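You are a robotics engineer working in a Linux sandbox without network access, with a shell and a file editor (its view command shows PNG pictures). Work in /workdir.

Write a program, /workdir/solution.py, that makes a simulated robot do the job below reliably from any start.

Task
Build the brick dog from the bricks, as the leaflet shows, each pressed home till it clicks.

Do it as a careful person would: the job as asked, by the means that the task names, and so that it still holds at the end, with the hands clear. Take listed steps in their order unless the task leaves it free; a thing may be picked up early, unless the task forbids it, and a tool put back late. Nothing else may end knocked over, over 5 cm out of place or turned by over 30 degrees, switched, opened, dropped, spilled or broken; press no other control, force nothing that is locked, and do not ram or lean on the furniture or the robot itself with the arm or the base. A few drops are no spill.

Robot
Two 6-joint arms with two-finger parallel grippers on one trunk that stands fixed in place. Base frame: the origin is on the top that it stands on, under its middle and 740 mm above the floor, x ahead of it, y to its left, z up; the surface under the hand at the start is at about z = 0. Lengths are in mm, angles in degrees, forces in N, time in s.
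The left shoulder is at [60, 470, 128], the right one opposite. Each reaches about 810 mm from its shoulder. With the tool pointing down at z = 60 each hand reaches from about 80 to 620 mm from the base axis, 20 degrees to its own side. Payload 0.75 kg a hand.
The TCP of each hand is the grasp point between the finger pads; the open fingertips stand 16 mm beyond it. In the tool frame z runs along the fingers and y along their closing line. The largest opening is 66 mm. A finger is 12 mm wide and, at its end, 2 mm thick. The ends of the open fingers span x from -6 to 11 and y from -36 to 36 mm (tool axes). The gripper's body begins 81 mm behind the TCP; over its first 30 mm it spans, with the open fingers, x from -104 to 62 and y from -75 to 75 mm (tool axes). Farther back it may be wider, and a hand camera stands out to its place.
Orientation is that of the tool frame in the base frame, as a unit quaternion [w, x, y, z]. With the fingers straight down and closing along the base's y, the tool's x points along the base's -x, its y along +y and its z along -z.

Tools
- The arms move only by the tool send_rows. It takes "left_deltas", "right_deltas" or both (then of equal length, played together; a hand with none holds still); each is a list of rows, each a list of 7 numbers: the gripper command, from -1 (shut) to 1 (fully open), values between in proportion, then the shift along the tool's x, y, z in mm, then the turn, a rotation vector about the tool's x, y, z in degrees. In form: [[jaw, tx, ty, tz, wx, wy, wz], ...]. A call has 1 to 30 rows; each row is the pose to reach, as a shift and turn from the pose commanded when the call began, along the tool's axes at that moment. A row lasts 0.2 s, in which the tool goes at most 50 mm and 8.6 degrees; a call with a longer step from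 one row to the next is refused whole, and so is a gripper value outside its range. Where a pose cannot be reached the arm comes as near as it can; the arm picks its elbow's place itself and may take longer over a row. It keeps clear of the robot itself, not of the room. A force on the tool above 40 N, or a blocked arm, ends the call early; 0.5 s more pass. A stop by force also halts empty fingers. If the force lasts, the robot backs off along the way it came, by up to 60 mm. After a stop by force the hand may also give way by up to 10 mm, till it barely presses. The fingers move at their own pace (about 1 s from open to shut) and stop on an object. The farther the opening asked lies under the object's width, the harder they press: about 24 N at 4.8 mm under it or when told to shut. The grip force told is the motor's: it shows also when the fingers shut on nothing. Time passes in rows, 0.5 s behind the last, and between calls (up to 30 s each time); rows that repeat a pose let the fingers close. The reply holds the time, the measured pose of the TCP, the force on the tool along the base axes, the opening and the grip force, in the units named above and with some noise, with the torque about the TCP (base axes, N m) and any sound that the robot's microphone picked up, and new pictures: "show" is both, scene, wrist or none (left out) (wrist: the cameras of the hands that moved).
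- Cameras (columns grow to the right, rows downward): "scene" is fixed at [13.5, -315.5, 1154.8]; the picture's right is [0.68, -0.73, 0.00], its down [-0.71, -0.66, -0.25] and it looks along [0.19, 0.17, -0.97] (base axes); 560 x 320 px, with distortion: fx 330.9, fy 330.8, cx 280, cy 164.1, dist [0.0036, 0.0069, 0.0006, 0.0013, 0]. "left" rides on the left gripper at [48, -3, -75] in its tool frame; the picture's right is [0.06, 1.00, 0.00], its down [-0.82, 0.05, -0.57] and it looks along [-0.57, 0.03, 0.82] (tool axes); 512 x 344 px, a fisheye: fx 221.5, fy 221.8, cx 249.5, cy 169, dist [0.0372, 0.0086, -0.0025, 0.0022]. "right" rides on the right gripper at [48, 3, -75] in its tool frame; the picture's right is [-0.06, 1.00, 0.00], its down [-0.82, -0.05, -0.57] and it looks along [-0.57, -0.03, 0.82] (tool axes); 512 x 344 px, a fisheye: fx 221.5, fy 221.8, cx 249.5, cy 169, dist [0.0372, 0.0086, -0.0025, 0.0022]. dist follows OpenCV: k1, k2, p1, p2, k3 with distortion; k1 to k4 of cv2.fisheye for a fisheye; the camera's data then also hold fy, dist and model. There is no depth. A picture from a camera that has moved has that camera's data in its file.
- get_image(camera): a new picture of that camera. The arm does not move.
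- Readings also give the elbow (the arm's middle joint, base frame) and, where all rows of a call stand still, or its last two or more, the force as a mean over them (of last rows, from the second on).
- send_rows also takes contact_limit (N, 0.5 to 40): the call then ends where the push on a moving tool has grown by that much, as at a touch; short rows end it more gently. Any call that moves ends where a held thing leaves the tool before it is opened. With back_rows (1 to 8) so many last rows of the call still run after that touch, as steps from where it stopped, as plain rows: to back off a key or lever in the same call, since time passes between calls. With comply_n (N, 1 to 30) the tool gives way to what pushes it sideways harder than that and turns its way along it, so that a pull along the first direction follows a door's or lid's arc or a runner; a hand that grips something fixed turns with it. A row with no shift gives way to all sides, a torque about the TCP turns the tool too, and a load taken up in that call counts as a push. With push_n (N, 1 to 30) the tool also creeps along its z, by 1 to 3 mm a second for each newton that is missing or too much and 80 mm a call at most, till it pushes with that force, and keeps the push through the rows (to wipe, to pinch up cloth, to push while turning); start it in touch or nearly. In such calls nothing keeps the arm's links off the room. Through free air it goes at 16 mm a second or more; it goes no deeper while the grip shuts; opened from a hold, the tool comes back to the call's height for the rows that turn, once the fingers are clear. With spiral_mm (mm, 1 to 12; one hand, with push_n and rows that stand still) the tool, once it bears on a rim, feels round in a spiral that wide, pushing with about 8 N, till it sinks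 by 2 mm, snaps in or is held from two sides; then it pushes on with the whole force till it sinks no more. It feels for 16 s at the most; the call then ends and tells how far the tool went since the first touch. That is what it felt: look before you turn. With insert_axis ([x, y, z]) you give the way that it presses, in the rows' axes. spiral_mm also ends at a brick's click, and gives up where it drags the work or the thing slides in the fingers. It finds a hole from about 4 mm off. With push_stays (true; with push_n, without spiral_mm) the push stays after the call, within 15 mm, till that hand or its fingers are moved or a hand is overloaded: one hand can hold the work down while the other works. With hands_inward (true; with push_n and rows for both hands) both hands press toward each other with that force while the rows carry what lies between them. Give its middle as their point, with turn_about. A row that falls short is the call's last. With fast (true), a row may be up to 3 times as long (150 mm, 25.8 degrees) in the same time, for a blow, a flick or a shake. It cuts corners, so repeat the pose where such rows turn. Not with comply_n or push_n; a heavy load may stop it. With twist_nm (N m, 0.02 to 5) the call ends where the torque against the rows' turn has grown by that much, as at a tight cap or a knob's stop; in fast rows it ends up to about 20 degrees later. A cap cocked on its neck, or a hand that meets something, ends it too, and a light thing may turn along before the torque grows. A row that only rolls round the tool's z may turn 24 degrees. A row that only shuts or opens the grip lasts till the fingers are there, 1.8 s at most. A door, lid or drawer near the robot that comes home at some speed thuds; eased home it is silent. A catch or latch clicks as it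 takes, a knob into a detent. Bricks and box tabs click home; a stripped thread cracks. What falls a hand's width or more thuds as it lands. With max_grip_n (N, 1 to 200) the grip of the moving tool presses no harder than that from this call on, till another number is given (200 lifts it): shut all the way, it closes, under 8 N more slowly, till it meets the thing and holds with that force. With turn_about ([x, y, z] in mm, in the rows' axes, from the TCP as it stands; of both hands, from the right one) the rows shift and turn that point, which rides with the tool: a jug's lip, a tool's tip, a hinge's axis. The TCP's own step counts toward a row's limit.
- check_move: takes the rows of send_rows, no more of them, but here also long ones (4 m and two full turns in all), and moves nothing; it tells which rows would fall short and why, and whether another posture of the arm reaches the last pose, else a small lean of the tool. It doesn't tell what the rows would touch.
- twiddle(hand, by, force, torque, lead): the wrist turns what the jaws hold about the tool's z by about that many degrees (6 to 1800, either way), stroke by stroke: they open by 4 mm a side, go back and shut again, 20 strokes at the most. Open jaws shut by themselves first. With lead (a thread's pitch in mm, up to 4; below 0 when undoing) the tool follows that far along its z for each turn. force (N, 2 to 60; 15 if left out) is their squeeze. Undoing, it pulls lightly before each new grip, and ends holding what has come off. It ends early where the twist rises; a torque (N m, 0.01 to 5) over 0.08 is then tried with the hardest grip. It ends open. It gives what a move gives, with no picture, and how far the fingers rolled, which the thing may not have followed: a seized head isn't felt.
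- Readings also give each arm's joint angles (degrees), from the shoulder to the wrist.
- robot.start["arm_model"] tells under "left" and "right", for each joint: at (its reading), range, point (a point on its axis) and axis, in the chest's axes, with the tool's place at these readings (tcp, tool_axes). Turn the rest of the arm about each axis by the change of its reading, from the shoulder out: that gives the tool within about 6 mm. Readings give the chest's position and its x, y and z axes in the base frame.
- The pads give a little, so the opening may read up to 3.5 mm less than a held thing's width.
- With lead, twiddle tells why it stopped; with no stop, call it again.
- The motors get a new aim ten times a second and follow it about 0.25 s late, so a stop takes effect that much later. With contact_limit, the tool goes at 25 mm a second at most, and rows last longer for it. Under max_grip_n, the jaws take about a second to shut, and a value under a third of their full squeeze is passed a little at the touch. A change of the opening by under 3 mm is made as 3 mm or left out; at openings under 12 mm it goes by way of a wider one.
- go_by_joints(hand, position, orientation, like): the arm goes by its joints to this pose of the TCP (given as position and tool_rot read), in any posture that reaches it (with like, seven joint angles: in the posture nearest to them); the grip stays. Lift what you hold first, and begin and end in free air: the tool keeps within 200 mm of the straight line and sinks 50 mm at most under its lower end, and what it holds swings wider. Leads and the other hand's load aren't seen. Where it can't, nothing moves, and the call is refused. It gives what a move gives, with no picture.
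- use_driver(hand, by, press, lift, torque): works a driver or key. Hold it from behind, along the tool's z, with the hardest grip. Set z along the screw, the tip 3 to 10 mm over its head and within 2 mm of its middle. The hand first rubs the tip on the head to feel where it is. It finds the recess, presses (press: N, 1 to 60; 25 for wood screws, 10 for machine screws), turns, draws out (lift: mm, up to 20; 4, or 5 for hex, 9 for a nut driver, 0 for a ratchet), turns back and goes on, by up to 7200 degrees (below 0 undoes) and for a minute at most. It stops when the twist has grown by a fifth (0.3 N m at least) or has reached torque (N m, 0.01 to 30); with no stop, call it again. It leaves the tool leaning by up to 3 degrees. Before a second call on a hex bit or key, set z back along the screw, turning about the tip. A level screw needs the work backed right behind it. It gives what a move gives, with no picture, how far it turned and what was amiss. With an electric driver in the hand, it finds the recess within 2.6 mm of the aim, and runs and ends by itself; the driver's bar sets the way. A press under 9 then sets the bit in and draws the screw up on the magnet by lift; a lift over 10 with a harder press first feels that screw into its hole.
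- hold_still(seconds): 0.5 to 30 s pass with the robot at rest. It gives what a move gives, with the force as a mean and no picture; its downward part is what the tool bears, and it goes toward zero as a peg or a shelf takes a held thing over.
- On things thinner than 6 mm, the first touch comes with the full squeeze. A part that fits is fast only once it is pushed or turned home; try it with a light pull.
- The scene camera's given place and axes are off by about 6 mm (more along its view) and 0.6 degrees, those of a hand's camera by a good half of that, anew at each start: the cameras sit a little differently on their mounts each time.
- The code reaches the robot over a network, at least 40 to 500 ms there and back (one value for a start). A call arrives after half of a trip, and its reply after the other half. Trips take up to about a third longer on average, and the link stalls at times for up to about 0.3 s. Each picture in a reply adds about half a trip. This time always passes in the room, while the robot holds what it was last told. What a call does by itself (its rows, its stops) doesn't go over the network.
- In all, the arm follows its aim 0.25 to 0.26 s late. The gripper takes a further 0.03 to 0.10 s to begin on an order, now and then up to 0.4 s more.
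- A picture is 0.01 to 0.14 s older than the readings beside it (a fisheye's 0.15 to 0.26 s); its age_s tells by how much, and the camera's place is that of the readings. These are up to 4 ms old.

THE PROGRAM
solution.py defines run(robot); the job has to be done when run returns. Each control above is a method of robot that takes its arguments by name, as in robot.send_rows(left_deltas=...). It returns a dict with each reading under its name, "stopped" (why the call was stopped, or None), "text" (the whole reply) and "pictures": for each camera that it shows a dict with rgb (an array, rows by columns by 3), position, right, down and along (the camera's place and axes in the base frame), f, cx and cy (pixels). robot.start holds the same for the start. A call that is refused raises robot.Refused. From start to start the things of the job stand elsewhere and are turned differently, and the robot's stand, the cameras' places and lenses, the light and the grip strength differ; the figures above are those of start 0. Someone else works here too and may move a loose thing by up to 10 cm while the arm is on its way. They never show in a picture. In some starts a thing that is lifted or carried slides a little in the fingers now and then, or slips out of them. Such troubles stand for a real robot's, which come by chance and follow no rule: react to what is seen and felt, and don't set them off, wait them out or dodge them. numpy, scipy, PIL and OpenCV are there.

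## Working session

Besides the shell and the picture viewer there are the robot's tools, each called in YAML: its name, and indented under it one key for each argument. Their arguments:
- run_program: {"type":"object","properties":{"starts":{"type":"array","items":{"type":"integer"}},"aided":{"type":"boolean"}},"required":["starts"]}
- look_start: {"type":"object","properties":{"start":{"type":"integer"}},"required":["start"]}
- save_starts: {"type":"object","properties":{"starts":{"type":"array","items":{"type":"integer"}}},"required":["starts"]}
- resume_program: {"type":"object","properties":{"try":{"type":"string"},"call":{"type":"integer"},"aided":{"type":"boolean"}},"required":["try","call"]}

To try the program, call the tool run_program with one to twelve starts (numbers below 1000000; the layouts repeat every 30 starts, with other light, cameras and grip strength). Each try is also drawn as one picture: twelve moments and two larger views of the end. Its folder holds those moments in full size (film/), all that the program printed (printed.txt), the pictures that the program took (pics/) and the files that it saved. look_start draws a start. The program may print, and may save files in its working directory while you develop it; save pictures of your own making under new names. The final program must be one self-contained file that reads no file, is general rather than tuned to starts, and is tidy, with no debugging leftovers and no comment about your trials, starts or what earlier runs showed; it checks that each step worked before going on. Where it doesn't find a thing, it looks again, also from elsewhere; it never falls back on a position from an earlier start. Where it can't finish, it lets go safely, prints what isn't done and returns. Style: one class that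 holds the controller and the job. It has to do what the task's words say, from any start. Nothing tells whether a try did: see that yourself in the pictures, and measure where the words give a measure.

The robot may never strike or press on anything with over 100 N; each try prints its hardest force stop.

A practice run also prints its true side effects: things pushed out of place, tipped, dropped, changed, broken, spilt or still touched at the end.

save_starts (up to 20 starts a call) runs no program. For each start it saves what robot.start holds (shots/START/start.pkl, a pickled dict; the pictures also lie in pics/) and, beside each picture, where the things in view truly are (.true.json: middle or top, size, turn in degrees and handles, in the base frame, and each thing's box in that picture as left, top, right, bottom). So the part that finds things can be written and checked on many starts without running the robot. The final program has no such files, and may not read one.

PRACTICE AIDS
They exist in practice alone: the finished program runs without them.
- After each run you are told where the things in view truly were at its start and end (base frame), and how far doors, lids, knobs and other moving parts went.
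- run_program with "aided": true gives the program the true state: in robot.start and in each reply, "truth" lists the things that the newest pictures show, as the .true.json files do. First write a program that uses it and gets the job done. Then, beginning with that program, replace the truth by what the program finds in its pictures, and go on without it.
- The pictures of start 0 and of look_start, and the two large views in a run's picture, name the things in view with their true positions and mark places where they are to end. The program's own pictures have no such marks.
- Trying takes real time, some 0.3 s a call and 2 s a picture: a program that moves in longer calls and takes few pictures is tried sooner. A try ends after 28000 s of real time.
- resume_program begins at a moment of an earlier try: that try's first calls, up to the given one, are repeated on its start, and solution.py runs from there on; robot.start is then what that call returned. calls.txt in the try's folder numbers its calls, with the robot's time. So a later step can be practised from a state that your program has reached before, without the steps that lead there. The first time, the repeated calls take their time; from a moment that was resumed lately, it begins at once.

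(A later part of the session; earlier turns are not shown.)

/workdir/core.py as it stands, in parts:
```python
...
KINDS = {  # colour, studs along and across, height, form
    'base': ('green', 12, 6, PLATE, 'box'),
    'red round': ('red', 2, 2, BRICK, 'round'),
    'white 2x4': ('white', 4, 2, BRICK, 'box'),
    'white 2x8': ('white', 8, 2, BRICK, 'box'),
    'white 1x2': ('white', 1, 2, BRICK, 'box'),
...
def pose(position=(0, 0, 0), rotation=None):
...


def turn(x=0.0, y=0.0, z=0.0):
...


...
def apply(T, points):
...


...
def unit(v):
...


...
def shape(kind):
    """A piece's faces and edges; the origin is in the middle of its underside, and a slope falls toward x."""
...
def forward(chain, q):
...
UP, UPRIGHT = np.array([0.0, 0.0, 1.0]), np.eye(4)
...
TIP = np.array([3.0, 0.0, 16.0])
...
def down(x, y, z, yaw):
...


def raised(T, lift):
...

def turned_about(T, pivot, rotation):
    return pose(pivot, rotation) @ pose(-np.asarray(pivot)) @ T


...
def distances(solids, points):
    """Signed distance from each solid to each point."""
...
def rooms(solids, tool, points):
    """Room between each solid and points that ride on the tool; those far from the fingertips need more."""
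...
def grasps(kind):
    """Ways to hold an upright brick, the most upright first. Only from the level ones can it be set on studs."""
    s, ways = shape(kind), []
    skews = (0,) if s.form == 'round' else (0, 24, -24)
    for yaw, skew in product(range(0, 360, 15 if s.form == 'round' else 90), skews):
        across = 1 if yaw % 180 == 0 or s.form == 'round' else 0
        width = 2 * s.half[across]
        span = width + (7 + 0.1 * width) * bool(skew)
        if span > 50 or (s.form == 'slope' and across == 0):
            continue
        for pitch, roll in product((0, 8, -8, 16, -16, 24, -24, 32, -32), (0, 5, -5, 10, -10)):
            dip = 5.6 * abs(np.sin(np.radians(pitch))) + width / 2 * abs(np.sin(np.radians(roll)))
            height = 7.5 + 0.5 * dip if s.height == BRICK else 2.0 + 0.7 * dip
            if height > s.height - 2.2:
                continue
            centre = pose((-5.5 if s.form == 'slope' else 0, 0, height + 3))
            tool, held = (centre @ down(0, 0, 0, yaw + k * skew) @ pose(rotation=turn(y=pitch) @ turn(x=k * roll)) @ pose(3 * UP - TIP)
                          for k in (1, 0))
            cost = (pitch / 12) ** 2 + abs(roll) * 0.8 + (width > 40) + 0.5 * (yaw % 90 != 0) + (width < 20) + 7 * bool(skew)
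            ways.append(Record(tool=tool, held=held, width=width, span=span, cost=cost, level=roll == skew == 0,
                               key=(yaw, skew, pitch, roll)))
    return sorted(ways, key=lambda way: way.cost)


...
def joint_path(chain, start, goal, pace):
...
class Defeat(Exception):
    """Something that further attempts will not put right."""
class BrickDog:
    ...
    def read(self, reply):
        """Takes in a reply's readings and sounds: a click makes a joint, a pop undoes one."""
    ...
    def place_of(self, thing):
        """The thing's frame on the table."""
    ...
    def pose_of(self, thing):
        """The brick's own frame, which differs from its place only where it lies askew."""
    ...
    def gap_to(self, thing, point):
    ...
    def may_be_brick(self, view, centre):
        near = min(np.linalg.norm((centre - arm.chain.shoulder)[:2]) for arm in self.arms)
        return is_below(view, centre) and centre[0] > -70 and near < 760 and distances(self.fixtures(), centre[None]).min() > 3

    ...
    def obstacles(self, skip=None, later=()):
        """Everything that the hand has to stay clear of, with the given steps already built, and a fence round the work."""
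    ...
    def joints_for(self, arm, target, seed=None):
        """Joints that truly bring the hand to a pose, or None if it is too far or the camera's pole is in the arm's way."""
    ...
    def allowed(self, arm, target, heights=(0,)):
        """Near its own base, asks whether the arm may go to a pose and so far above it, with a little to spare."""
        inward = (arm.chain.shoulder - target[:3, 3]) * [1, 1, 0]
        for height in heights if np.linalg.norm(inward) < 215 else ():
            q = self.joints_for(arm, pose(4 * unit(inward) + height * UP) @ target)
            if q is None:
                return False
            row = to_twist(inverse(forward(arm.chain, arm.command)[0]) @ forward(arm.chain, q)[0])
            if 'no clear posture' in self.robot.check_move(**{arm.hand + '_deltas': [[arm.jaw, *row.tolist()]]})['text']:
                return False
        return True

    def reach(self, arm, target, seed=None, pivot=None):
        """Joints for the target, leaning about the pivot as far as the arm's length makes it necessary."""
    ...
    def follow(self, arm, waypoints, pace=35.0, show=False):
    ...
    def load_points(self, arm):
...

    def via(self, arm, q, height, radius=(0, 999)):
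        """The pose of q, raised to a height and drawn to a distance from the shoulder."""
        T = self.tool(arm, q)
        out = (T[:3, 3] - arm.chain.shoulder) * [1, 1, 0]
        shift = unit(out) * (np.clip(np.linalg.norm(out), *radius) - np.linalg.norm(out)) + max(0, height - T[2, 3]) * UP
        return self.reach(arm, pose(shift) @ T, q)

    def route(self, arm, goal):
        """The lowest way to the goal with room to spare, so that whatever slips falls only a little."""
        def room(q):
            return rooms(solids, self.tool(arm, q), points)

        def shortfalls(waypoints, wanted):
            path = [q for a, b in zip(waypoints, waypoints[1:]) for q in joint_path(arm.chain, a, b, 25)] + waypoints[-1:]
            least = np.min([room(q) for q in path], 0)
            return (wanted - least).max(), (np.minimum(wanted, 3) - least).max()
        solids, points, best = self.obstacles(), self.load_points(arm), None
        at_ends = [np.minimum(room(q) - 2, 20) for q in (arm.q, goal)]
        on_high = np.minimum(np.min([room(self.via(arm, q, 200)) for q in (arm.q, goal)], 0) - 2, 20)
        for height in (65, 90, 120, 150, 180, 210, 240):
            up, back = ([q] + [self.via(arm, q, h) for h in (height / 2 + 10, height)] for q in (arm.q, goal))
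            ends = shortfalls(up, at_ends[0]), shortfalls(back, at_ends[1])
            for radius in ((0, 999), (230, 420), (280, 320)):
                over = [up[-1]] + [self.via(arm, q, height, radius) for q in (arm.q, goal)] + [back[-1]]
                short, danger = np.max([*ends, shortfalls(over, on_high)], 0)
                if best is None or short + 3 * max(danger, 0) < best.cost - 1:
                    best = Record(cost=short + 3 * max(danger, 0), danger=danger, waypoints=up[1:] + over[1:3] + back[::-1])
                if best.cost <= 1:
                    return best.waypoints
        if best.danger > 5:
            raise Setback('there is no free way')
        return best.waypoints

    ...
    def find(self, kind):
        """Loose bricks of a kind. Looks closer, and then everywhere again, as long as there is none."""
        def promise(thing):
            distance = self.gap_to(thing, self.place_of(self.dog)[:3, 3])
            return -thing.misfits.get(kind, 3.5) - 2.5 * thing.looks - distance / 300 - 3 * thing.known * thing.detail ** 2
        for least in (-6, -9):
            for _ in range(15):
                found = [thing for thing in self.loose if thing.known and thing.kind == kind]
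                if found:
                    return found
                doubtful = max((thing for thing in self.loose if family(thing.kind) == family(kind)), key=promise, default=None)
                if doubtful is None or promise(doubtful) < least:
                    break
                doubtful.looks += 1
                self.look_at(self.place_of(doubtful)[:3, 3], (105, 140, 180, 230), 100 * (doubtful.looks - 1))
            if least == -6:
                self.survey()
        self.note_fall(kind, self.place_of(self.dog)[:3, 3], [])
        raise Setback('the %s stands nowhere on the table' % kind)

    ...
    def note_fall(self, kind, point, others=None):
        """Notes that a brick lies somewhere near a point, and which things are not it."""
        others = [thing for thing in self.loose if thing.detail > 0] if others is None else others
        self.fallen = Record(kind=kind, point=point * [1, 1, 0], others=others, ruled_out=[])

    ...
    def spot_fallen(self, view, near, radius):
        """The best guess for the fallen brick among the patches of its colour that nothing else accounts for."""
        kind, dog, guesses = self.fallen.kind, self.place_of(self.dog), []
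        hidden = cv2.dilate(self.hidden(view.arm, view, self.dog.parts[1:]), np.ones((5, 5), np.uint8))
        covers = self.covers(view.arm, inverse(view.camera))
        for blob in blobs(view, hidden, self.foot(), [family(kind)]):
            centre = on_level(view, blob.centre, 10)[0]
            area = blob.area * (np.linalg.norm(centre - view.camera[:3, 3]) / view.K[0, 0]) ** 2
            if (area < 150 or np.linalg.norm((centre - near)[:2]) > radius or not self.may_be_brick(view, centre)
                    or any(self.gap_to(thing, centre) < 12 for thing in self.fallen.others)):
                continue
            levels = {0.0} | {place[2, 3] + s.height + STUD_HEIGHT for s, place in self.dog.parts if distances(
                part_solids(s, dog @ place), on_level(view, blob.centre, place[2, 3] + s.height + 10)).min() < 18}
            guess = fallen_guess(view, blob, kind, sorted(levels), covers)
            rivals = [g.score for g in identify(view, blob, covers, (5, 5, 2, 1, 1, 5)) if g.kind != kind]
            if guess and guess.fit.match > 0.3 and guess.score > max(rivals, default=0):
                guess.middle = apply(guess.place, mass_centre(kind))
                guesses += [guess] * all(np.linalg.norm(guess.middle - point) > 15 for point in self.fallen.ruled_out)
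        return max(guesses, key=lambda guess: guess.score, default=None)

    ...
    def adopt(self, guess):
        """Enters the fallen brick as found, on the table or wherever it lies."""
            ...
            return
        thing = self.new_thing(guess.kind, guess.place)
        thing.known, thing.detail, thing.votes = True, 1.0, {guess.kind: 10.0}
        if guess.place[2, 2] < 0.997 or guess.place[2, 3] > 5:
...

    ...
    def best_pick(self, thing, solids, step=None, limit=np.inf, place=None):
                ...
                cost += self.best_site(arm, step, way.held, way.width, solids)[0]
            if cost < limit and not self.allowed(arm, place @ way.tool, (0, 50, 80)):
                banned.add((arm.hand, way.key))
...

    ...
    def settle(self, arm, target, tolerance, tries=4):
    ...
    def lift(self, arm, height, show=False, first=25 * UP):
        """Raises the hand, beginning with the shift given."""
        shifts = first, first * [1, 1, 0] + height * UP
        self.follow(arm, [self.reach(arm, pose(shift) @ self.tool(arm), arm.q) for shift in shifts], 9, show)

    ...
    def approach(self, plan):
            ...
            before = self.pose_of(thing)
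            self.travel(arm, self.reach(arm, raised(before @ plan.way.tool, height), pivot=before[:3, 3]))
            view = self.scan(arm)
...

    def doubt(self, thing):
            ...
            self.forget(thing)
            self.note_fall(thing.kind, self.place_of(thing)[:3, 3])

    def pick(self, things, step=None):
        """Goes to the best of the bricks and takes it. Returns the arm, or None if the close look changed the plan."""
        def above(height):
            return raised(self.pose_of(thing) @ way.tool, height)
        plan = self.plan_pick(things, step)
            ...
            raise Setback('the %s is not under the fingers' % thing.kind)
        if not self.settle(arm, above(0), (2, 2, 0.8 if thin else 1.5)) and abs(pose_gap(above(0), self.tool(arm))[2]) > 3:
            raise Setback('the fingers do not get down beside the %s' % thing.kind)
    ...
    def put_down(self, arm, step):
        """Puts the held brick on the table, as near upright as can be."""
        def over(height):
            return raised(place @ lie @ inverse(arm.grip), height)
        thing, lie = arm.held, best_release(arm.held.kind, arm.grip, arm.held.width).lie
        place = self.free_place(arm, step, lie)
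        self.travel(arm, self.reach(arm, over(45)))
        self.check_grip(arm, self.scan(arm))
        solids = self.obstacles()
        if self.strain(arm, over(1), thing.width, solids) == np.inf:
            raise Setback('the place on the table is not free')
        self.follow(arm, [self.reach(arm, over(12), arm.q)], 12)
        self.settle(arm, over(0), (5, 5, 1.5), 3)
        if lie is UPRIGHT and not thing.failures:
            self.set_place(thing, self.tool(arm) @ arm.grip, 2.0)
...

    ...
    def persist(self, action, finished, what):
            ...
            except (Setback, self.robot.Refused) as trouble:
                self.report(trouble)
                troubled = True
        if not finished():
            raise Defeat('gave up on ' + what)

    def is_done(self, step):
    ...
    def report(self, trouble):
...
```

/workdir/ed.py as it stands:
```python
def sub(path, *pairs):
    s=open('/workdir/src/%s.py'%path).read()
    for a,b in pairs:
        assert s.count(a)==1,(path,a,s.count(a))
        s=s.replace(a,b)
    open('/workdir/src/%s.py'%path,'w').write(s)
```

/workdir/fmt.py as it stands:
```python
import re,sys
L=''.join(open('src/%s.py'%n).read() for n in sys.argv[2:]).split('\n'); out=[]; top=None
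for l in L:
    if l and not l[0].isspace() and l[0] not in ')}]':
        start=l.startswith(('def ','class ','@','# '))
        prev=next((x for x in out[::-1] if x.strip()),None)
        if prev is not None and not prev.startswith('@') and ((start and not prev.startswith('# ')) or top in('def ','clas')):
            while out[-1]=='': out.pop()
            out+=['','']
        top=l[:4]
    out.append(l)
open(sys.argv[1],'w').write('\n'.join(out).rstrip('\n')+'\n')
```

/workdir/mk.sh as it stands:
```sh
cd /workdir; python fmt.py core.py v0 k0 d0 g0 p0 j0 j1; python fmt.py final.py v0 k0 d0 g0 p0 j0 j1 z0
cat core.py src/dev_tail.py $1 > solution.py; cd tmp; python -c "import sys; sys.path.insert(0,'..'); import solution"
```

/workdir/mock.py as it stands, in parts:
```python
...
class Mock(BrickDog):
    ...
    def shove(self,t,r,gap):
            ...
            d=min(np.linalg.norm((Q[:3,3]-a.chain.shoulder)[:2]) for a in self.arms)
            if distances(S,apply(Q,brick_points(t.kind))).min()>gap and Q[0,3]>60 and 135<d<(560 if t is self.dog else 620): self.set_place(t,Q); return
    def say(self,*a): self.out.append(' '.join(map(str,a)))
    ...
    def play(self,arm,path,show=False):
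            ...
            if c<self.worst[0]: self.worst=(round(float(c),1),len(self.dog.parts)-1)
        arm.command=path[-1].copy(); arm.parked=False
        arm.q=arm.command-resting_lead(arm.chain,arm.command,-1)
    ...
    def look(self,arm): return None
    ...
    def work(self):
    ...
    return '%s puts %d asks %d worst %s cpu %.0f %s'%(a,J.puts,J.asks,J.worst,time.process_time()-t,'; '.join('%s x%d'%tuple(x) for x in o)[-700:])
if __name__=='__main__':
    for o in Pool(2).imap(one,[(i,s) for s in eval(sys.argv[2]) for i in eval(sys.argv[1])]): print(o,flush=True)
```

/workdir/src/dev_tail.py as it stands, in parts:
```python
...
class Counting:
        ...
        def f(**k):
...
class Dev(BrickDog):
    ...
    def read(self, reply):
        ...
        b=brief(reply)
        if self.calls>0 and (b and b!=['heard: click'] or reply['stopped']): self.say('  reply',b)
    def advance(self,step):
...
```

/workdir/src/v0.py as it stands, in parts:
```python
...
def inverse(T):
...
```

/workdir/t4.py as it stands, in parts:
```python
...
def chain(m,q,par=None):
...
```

```bash
cd /workdir && export OMP_NUM_THREADS=1 OPENBLAS_NUM_THREADS=1; cat > e1.py <<'E'
from ed import sub
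sub('g0',("""        for pitch, roll in product((0, 8, -8, 16, -16, 24, -24, 32, -32), (0, 5, -5, 10, -10)):
""","""        for pitch, roll in product(range(-48, 49, 8), (0, 5, -5, 10, -10)):
"""),
("""            if height > s.height - 2.2:
                continue
            centre = pose((-5.5 if s.form == 'slope' else 0, 0, height + 3))
            tool, held = (centre @ down(0, 0, 0, yaw + k * skew) @ pose(rotation=turn(y=pitch) @ turn(x=k * roll)) @ pose(3 * UP - TIP)
                          for k in (1, 0))
""","""            if height > s.height - (2.2 if roll else 1.4):
                continue
            nearer = np.clip((abs(pitch) - 24) / 3, 0, s.half[1 - across] - 7.9) * np.sign(pitch) * (s.form == 'box')
            centre = pose((-5.5 if s.form == 'slope' else 0, 0, height + 3)) @ down(0, 0, 0, yaw) @ pose((-nearer, 0, 0))
            tool, held = (centre @ pose(3 * UP * 0, turn(z=-k * skew) @ turn(y=pitch) @ turn(x=k * roll)) @ pose(3 * UP - TIP)
                          for k in (1, 0))
""".replace("pose(3 * UP * 0, ","pose(rotation=")),
("level=roll == skew == 0,","level=roll == skew == 0 and abs(pitch) < 36,"),
("""def turned_about(""",'''def over(shoulder, tool, height):
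    """A pose so far above another; near the arm's base also farther out, as far as the fingers can slide that way."""
    out, along = (tool[:3, 3] - shoulder) * [1, 1, 0], unit(np.cross(tool[:3, 1], UP))
    return pose(height * (UP + 0.7 * (np.linalg.norm(out) < 175) * np.sign(along @ out) * along)) @ tool

def turned_about('''))
sub('j0',("""            q = self.joints_for(arm, pose(4 * unit(inward) + height * UP) @ target)""","""            q = self.joints_for(arm, pose(3 * unit(inward)) @ over(arm.chain.shoulder, target, height))"""),
("""centre[0] > -70 and near < 760""","""centre[0] > -70 and centre[1] > -700 and near < 760"""),
('''    def via(self, arm, q, height, radius=(0, 999)):
        """The pose of q, raised to a height and drawn to a distance from the shoulder."""
        T = self.tool(arm, q)
        out = (T[:3, 3] - arm.chain.shoulder) * [1, 1, 0]
        shift = unit(out) * (np.clip(np.linalg.norm(out), *radius) - np.linalg.norm(out)) + max(0, height - T[2, 3]) * UP
        return self.reach(arm, pose(shift) @ T, q)
''','''    def via(self, arm, q, height, nearest=0, farthest=999, ahead=-999):
        """The pose of q, raised to a height, drawn ahead of the pole and to a distance from the shoulder."""
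        T = self.tool(arm, q)
        point = np.maximum(T[:3, 3], (ahead, -999, height))
        out = (point - arm.chain.shoulder) * [1, 1, 0]
        point += unit(out) * (np.clip(np.linalg.norm(out), nearest, farthest) - np.linalg.norm(out))
        return self.reach(arm, pose(point, T[:3, :3]), q)
'''),
("""            for radius in ((0, 999), (230, 420), (280, 320)):
                over = [up[-1]] + [self.via(arm, q, height, radius) for q in (arm.q, goal)] + [back[-1]]
                short, danger = np.max([*ends, shortfalls(over, on_high)], 0)
                if best is None or short + 3 * max(danger, 0) < best.cost - 1:
                    best = Record(cost=short + 3 * max(danger, 0), danger=danger, waypoints=up[1:] + over[1:3] + back[::-1])
""","""            for bounds in ((200,), (230, 420), (230, 520, 170), (280, 320)):
                across = [up[-1]] + [self.via(arm, q, height, *bounds) for q in (arm.q, goal)] + [back[-1]]
                short, danger = np.max([*ends, shortfalls(across, on_high)], 0)
                if best is None or short + 3 * max(danger, 0) < best.cost - 1:
                    best = Record(cost=short + 3 * max(danger, 0), danger=danger, waypoints=up[1:] + across[1:3] + back[::-1])
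"""))
sub('j1',("""            distance = self.gap_to(thing, self.place_of(self.dog)[:3, 3])
            return -thing.misfits.get(kind, 3.5) - 2.5 * thing.looks - distance / 300 - 3 * thing.known * thing.detail ** 2
        for least in (-6, -9):
            for _ in range(15):
""","""            spare = sum(other.known and other.kind == thing.kind for other in self.loose) > needed.count(thing.kind)
            doubt = thing.known * (3 if spare else -3 * thing.detail ** 2) - 2.5 * thing.looks
            return doubt - thing.misfits.get(kind, 5 if thing.misfits else 3.5) - self.gap_to(thing, middle) / 300
        needed, middle = [step.kind for step in self.steps[len(self.dog.parts) - 1:]], self.place_of(self.dog)[:3, 3]
        for least in (-6, -9):
            for _ in range(25):
"""),
("""        self.note_fall(kind, self.place_of(self.dog)[:3, 3], [])""","""        self.note_fall(kind, middle, [])"""),
("""[thing for thing in self.loose if thing.detail > 0] if others is None else others""","""[thing for thing in self.loose if thing.known] if others is None else others"""),
("""            if (area < 150 or np.linalg.norm((centre - near)[:2]) > radius or not self.may_be_brick(view, centre)
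                    or any(""","""            if (area < 150 or blob.shares[shape(kind).colour] < 0.25 or np.linalg.norm((centre - near)[:2]) > radius
                    or not self.may_be_brick(view, centre) or any("""),
("""        thing.known, thing.detail, thing.votes = True, 1.0, {guess.kind: 10.0}""","""        thing.known, thing.detail, thing.votes, thing.others = True, 1.0, {guess.kind: 10.0}, others"""),
("""            self.note_fall(thing.kind, self.place_of(thing)[:3, 3])

    def pick""","""            self.note_fall(thing.kind, self.place_of(thing)[:3, 3], thing.others)

    def pick"""),
("(0, 50, 80)):","(0, 30, 55, 80)):"),
("""        shifts = first, first * [1, 1, 0] + height * UP
        self.follow(arm, [self.reach(arm, pose(shift) @ self.tool(arm), arm.q) for shift in shifts], 9, show)""",
"""        poses = pose(first) @ self.tool(arm), over(arm.chain.shoulder, pose(first * [1, 1, 0]) @ self.tool(arm), height)
        self.follow(arm, [self.reach(arm, T, arm.q) for T in poses], 9, show)"""),
("self.reach(arm, raised(before @ plan.way.tool, height), pivot","self.reach(arm, over(arm.chain.shoulder, before @ plan.way.tool, height), pivot"),
("            return raised(self.pose_of(thing) @ way.tool, height)","            return over(arm.chain.shoulder, self.pose_of(thing) @ way.tool, height)"),
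("        def over(height):\n            return raised(place @","        def above(height):\n            return raised(place @"),
("self.reach(arm, over(45))","self.reach(arm, above(45))"),("over(1), thing.width","above(1), thing.width"),("over(12), arm.q","above(12), arm.q"),("self.settle(arm, over(0)","self.settle(arm, above(0)"),
("""                self.report(trouble)
                troubled = True
""","""                self.report(trouble)
                troubled = True
                for thing in filter(None, (arm.held for arm in self.arms)):
                    thing.failures += 0.5
"""),
("if lie is UPRIGHT and not thing.failures:","if lie is UPRIGHT and thing.match > 0.35:"))
sub('dev_tail',("""        if self.calls>0 and (b and b!=['heard: click'] or reply['stopped'])""","""        if self.calls>0 and (b and (b!=['heard: click'] or not any(f.name=='press' for f in traceback.extract_stack()[-7:])) or reply['stopped'])"""))
E
python e1.py; sh mk.sh; python - <<'E'
from core import *
np.set_printoptions(suppress=True,precision=2)
for w in grasps('orange 2x2'):
    if w.key in ((0,0,48,0),(0,24,48,0),(0,0,0,0),(0,24,0,0)): print(w.key,w.tool[:3,3],apply(w.tool,TIP),w.tool[:3,2],w.tool[:3,1],w.cost)
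print([len(grasps(k)) for k in KINDS if k!='base'])
E
git -C /workdir status >/dev/null 2>&1; grep -n "def allowed" -A6 mock.py
```

```text
(0, 0, 0, 0) [ 3.   0.  23.5] [0.  0.  7.5] [ 0.  0. -1.] [0. 1. 0.] 0.0
(0, 24, 0, 0) [ 2.74  1.22 23.5 ] [0.  0.  7.5] [ 0.  0. -1.] [-0.41  0.91  0.  ] 7.0
(0, 0, 48, 0) [19.67  0.   19.05] [ 5.77  0.   10.57] [-0.74  0.   -0.67] [0. 1. 0.] 16.0
(0, 24, 48, 0) [18.66  4.75 19.05] [ 5.96 -0.91 10.57] [-0.68 -0.3  -0.67] [-0.41  0.91  0.  ] 23.0
[1560, 390, 390, 780, 780, 520, 390, 390, 520, 600, 390, 188]
47:    def allowed(self,arm,T,heights=(0,)):
48-        inward=(arm.chain.shoulder-T[:3,3])*[1,1,0]; r=np.linalg.norm(inward)
49-        if r>=215: return True
50-        self.asks+=1; u=inward/r
51-        return r>147+35*abs(T[:3,1]@u)+25*(T[:3,0]@u<-.5)+45*(T[:3,2]@u)*-1
52-    def look(self,arm): return None
53-    def scan(self,arm):
```

```bash
cd /workdir && export OMP_NUM_THREADS=1 OPENBLAS_NUM_THREADS=1; python - <<'E'
s=open('mock.py').read()
a=s.index("    def allowed(self"); b=s.index("    def look(self")
s=s[:a]+'''    def spare(self,arm,q):
        T=forward(arm.chain,q)[0]; inward=(arm.chain.shoulder-T[:3,3])*[1,1,0]; r=np.linalg.norm(inward); u=inward/r
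        if r>215: return 99
        off=np.degrees(np.arcsin(min(1,abs(T[:3,1]@u)))); pitch=np.degrees(np.arcsin(T[:3,2]@u))
        tab=np.array([[[200,160,120,112,108],[200,160,140,128,124],[205,168,160,148,140],[215,185,175,165,160]],[[170,124,124,124,128],[175,140,136,136,140],[185,156,148,144,144],[200,170,165,160,160]],[[160,120,124,124,120],[165,132,132,132,132],[175,140,140,140,140],[190,160,160,160,160]]],float)
        from scipy.interpolate import interpn
        return r-interpn(([12,60,95],[0,25,45,90],[-24,0,16,32,48]),tab,np.clip([T[2,3],off,pitch],[12,0,-24],[95,90,48]))[0]
    def allowed(self,arm,T,heights=(0,)):
        inward=(arm.chain.shoulder-T[:3,3])*[1,1,0]
        for h in heights if np.linalg.norm(inward)<215 else ():
            self.asks+=1; q=self.joints_for(arm,pose(3*unit(inward))@over(arm.chain.shoulder,T,h))
            if q is None or self.spare(arm,q)<0: return False
        return True
'''+s[b:]
s=s.replace("        arm.command=path[-1].copy(); arm.parked=False","        m=min(self.spare(arm,q) for q in path)\n        if m<-3: self.say('BODY',who[-2:],round(m))\n        arm.command=path[-1].copy(); arm.parked=False")
s=s.replace("and 135<d<","and 122<d<")
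open('mock.py','w').write(s)
E
timeout 560 python mock.py "range(30)" "[1]" 2>&1 | cut -c1-330
```

```text
(0, 1) puts 4 asks 81 worst (7.3, 14) cpu 24 
(1, 1) puts 1 asks 24 worst (5.0, 7) cpu 22 
(2, 1) puts 5 asks 20 worst (4.9, 14) cpu 29 
(3, 1) puts 3 asks 150 worst (6.5, 0) cpu 21 
(4, 1) puts 4 asks 253 worst (4.9, 15) cpu 26 
(5, 1) puts 3 asks 65 worst (6.7, 16) cpu 22 
(6, 1) puts 3 asks 4 worst (6.7, 14) cpu 29 
(7, 1) puts 0 asks 925 worst (-38.9, 5) cpu 72 SETBACK 9 there is no way to grasp the blue plate x30; FAILED gave up on the blue plate x1
(8, 1) puts 8 asks 20 worst (7.5, 16) cpu 33 
(9, 1) puts 5 asks 250 worst (7.4, 14) cpu 23 
(10, 1) puts 28 asks 7 worst (-34.3, 11) cpu 69 SETBACK 11 there is no free way x29; FAILED gave up on the white 2x4 x1
(11, 1) puts 4 asks 8 worst (7.1, 16) cpu 24 
(12, 1) puts 3 asks 281 worst (7.3, 8) cpu 27 SETBACK 5 a pose is out of reach x4
(13, 1) puts 31 asks 115 worst (3.6, 15) cpu 66 SETBACK 15 there is no free way x29; FAILED gave up on the orange 2x2 x1
(14, 1) puts 1 asks 176 worst (6.8, 14) cpu 27 
(15, 1) puts 2 asks 36 worst (4.8, 7) cpu 28 
(16, 1) puts 4 asks 27 worst (4.1, 7) cpu 25 
(17, 1) puts 5 asks 118 worst (7.2, 14) cpu 30 
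(18, 1) puts 6 asks 4 worst (3.9, 8) cpu 74 
(19, 1) puts 2 asks 32 worst (7.4, 8) cpu 18 
(20, 1) puts 3 asks 4 worst (7.3, 16) cpu 22 
(21, 1) puts 2 asks 12 worst (4.7, 7) cpu 26 
(22, 1) puts 1 asks 37 worst (3.7, 8) cpu 27 
(23, 1) puts 4 asks 33 worst (7.1, 7) cpu 24 
(24, 1) puts 1 asks 4 worst (7.0, 17) cpu 19 
(25, 1) puts 0 asks 14 worst (5.4, 14) cpu 22 
(26, 1) puts 5 asks 28 worst (5.7, 16) cpu 23 
(27, 1) puts 4 asks 20 worst (6.8, 17) cpu 18 
(28, 1) puts 27 asks 169 worst (-1.9, 11) cpu 70 SETBACK 11 there is no free way x29; FAILED gave up on the white 2x4 x1
(29, 1) puts 5 asks 57 worst (6.8, 14) cpu 34 
```

```bash
cd /workdir && export OMP_NUM_THREADS=1 OPENBLAS_NUM_THREADS=1; cat > dbg.py <<'E'
from mock import *
class D(Mock):
    def plan_pick(self,things,step=None):
        p=super().plan_pick(things,step); self.last=(p.thing.kind,self.state[p.thing.slots].round(),p.arm.hand,p.way.key,round(p.cost,1)); return p
    def route(self,arm,goal):
        S,P=self.obstacles(),self.load_points(arm)
        def show(tag):
            print(tag,len(self.dog.parts)-1,self.last,'held',arm.held and arm.held.kind,'dog',self.state[self.dog.slots],[f.name for f in traceback.extract_stack()[-7:-2]])
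            for q in (arm.q,goal):
                T=self.tool(arm,q); r=rooms(S,T,P); k=r.argmin(); print('   ',T[:3,3],T[:3,2],T[:3,0],q,'room %.1f'%r[k],inverse(S[k].back)[:3,3],S[k].half,S[k].top)
        try: w=super().route(arm,goal)
        except Setback as e: show(e); raise Defeat('x')
        path=[q for a,b in zip([arm.q]+w,w) for q in joint_path(arm.chain,a,b,25)]
        if path:
            R=np.array([distances(S,apply(self.tool(arm,q),P)).min(1) for q in path])
            if R.min()<0:
                i,k=np.unravel_index(R.argmin(),R.shape); show('HIT'); print('  hit',R.min(),self.tool(arm,path[i])[:3,3],inverse(S[k].back)[:3,3],S[k].half,S[k].top); print(np.array(w))
        return w
    def report(self,t):
        if 'grasp' in str(t): print(t,[(x.kind,self.state[x.slots]) for x in self.loose if x.kind in str(t)]); raise Defeat('x')
def one(a):
    import io,contextlib; f=io.StringIO()
    with contextlib.redirect_stdout(f): D(*a).work()
    return str(a)+'\n'+f.getvalue()[:2500]
if __name__=='__main__':
    for o in Pool(2).imap(one,eval(sys.argv[1])): print(o)
E
python dbg.py "[(7,1),(10,1),(13,1),(28,1)]" | cut -c1-260
```

```text
(7, 1)
HIT 5 ('white 2x8', array([542., 154., -32.]), 'left', (180, 24, 24, 0), np.float64(15.2)) held white 2x8 dog [271. -68. 386.] ['advance', 'deliver', 'bring', 'travel', 'go']
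    [535.29 160.2   65.91] [ 0.42 -0.07 -0.9 ] [ 0.9  -0.12  0.43] [  36.84   32.55   75.77  -16.82   48.31 -139.86] room -38.9 [634.36 -42.   -35.84] [100. 215.] 300
    [263.84 -71.49 122.04] [-0.35 -0.22 -0.91] [-0.83 -0.38  0.41] [60.99 51.41 30.21 22.35 95.22 92.56] room 49.0 [299.76 -53.97  44.8 ] [12.7 12.7] 4.3
  hit -36.39493010239062 [535.27 160.21  84.96] [634.36 -42.   -35.84] [100. 215.] 300
[[  36.84   31.31   74.08  -16.21   51.14 -140.81]
 [  36.84   28.54   66.08  -14.57   61.62 -143.77]
 [  38.32    0.72  106.79  -17.29   49.56 -138.39]
 [  57.7    12.46   91.03   22.95   76.8    80.48]
 [  60.84   48.47   30.63   22.8    94.84   92.3 ]
 [  60.99   51.41   30.21   22.35   95.22   92.56]
 [  60.99   51.41   30.21   22.35   95.22   92.56]]
there is no way to grasp the blue plate [('blue plate', array([ 207., -559.,  -39.]))]

(10, 1)
HIT 11 ('white 2x4', array([ 188., -550.,  -59.]), 'right', (180, 0, -8, -10), np.float64(9.8)) held None dog [ 321. -122.  449.] ['advance', 'pick', 'approach', 'travel', 'go']
    [ 319.41 -191.43  158.79] [ 0.01  0.01 -1.  ] [-0.02 -1.   -0.01] [ 47.11   5.29  96.83  -0.09  76.02 -39.2 ] room 40.7 [ 319.74 -193.99  102.4 ] [ 4.7 12.7] 4.3
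    [ 219.34 -595.1   105.37] [-0.22  0.03 -0.98] [ 0.51 -0.85 -0.14] [ -33.28  -17.1   131.86   -6.27   75.21 -150.18] room -40.1 [    0. -1135.     0.] [3000.  500.] 2000
  hit -34.07112471179357 [ 219.34 -595.1   105.37] [    0. -1135.     0.] [3000.  500.] 2000
[[  47.11    5.28   96.82   -0.09   76.02  -39.2 ]
 [  47.11    5.28   96.82   -0.09   76.02  -39.2 ]
 [  47.11    5.28   96.82   -0.09   76.02  -39.2 ]
 [ -33.28  -17.1   131.86   -6.27   75.21 -150.18]
 [ -33.28  -17.1   131.86   -6.27   75.21 -150.18]
 [ -33.28  -17.1   131.86   -6.27   75.21 -150.18]
 [ -33.28  -17.1   131.86   -6.27   75.21 -150.18]]
HIT 11 ('white 2x4', array([ 188., -550.,  -59.]), 'right', (180, 0, -8, -10), np.float64(9.8)) held None dog [ 321. -122.  449.] ['advance', 'pick', 'approach', 'travel', 'go']
    [ 219.32 -595.09  105.35] [-0.22  0.03 -0.98] [ 0.51 -0.85 -0.14] [ -33.28  -17.1   131.87   -6.27   75.21 -150.18] room -40.1 [    0. -1135.     0.] [3000.  500.] 2000
    [ 208.08 -577.37   75.37] [-0.22  0.03 -0.98] [ 0.51 -0.85 -0.14] [ -31.06  -17.67  138.86   -5.99   68.98 -147.44] room -22.3 [    0. -1135.     0.] [3000.  500.] 2000
  hit -30.468006363529298 [ 221.01 -591.5    90.2 ] [    0. -1135.     0.] [3000.  500.] 2000
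[[ -33.28  -17.1   131.87   -6.27   75.21 -150.18]
 [ -33.28  -17.1   131.87   -6.27   75.21 -150.18]
 [ -33.28  -17.1   131.87   -6.27   75.21 -150.18]
 [ -31.44  -14.26  135.84   -6.09   68.6  -147.74]
 [ -31.06  -17.67  138.86   -5.99   68.98 -147.44]
 [ -31.06  -17.67  138.86   -5.99   68.98 -147.44]
 [ -31.06  -17.67  138.86   -5.99   68.98 -147.44]]
there is no free way 11 ('white 2x4', array([ 188., -550.,  -59.]), 'right', (180, 0, -8, -10), np.float64(9.8)) held white 2x4 dog [ 321. -122.  449.] ['advance', 'deliver', 'bring', 'travel', 'go']
    [ 201.15 -565.87   56.68] [-0.21  0.02 -0.98] [ 0.51 -0.85 -0.13] [ -29.36  -17.89  143.27   -5.79   64.49 -145.42] room -10.4 [    0. -1135.     0.] [3000.  500.] 2000
    [321.58 -89.03 170.32] [ 0.    0.14 -0.99] [-0.02 -0.99 -0.14] [ 53.55  16.99  79.21   4.65  76.51 -33.5 ] room 50.7 [321.42 -98.    89.6 ] [20.7 12.7] 4.3

(13, 1)
there is no free way 15 ('orange 2x2', array([ 167., -571.,  116.]), 'right', (270, -24, 40, 0), np.float64(18.1)) held orange 2x2 dog [ 392. -146.  469.] ['deliver', 'put_down', 'put_down', 'travel', 'go']
    [ 204.16 -567.82   51.54] [-0.64 -0.02 -0.77] [-0.77 -0.03  0.64] [-19.36   3.94 132.95 -13.09  81.4  -14.44] room 6.0 [    0. -1156.     0.] [3000.  500.] 2000
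    [ 326.25 -480.     65.4 ] [-0.64 -0.   -0.77] [-0.77  0.    0.64] [ -1.89  18.49 107.81  -0.6   94.02  -1.25] room 9.5 [1035.    0.    0.] [ 500. 3000.] 2000

(28, 1)
HIT 11 ('white 2x4', array([  82., -621.,  169.]), 'right', (180, -24, 32, 0), np.float64(14.1)) held None dog [ 334. -134.  450.] ['advance', 'pick', 'approach', 'travel', 'go']
    [ 333.64 -200.75  157.31] [ 0.01  0.01 -1.  ] [ 0.   -1.   -0.01] [ 45.55   6.41  96.52   0.3   76.34 -46.6 ] room 39.4 [ 334.  -206.   102.4] [ 4.7 12.7] 4.3
    [ 138.22 -659.04  101.42] [-0.43  0.3  -0.85] [-0.69  0.49  0.53] [-54.64  -1.27 125.05 -10.71  87.65 -18.53] room -7.7 [    0.   -1286.29     0.  ] [3000.  500.] 2000
  hit -1.7193491972309403 [ 138.22 -659.04  101.42] [    0.   -1286.29     0.  ] [3000.  500.] 2000
[[ 45.55   6.41  96.52   0.3   76.34 -46.6 ]
 [ 45.55   6.41  96.52   0.3   76.34 -46.6 ]
 [ 45.55   6.41  96.52   0.3   76.34 -46.6 ]
 [-54.64  -1.27 125.05 -10.71  87.65 -18.53]
 [-54.64  -1.27 125.05 -10.71  87.65 -18.53]
 [-54.64  -1.27 125.05 -10.71  87.65 -18.53]
 [-54.64  -1.27 125.05 -10.71  87.65 -18.53]]
HIT 11 ('white 2x4', array([  82., -621.,  169.]), 'right', (180, -24, 32, 0), np.float64(14.1)) held None dog [ 334. -134.  450.] ['advance', 'pick', 'approach', 'travel', 'go']
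    [ 138.21 -659.03  101.41] [-0.43  0.3  -0.85] [-0.69  0.49  0.53] [-54.64  -1.27 125.05 -10.71  87.65 -18.53] room -7.7 [    0.   -1286.29     0.  ] [3000.  500.] 2000
    [ 121.02 -647.     71.42] [-0.43  0.3  -0.85] [-0.69  0.49  0.53] [-56.14  -0.86 131.66 -11.63  80.53 -18.31] room 4.3 [    0.   -1286.29     0.  ] [3000.  500.] 2000
  hit -2.268010153469959 [ 131.85 -659.58   86.22] [    0.   -1286.29     0.  ] [3000.  500.] 2000
[[-54.64  -1.27 125.05 -10.71  87.65 -18.53]
 [-54.64  -1.27 125.05 -10.71  87.65 -18.53]
 [-54.64  -1.27 125.05 -10.71  87.65 -18.53]
 [-56.74   1.21 129.09 -11.92  80.9  -18.87]
 [-56.14  -0.86 131.66 -11.63  80.53 -18.31]
 [-56.14  -0.86 131.66 -11.63  80.53 -18.31]
 [-56.14  -0.86 131.66 -11.63  80.53 -18.31]]
there is no free way 11 ('white 2x4', array([  82., -621.,  169.]), 'right', (180, -24, 32, 0), np.float64(14.1)) held white 2x4 dog [ 334. -134.  450.] ['advance', 'deliver', 'bring', 'travel', 'go']
    [ 109.94 -639.62   52.7 ] [-0.43  0.3  -0.85] [-0.7   0.49  0.52] [-57.26  -0.42 135.73 -12.44  75.51 -18.05] room 12.2 [    0.   -1286.29     0.  ] [3000.  500.] 2000
    [ 334.   -114.33  166.1 ] [ 0.    0.53 -0.85] [-0.    0.85  0.53] [ 42.91   5.78 101.72  30.41  54.11 116.99] room 50.4 [ 334.  -110.    89.6] [20.7 12.7] 4.3
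```

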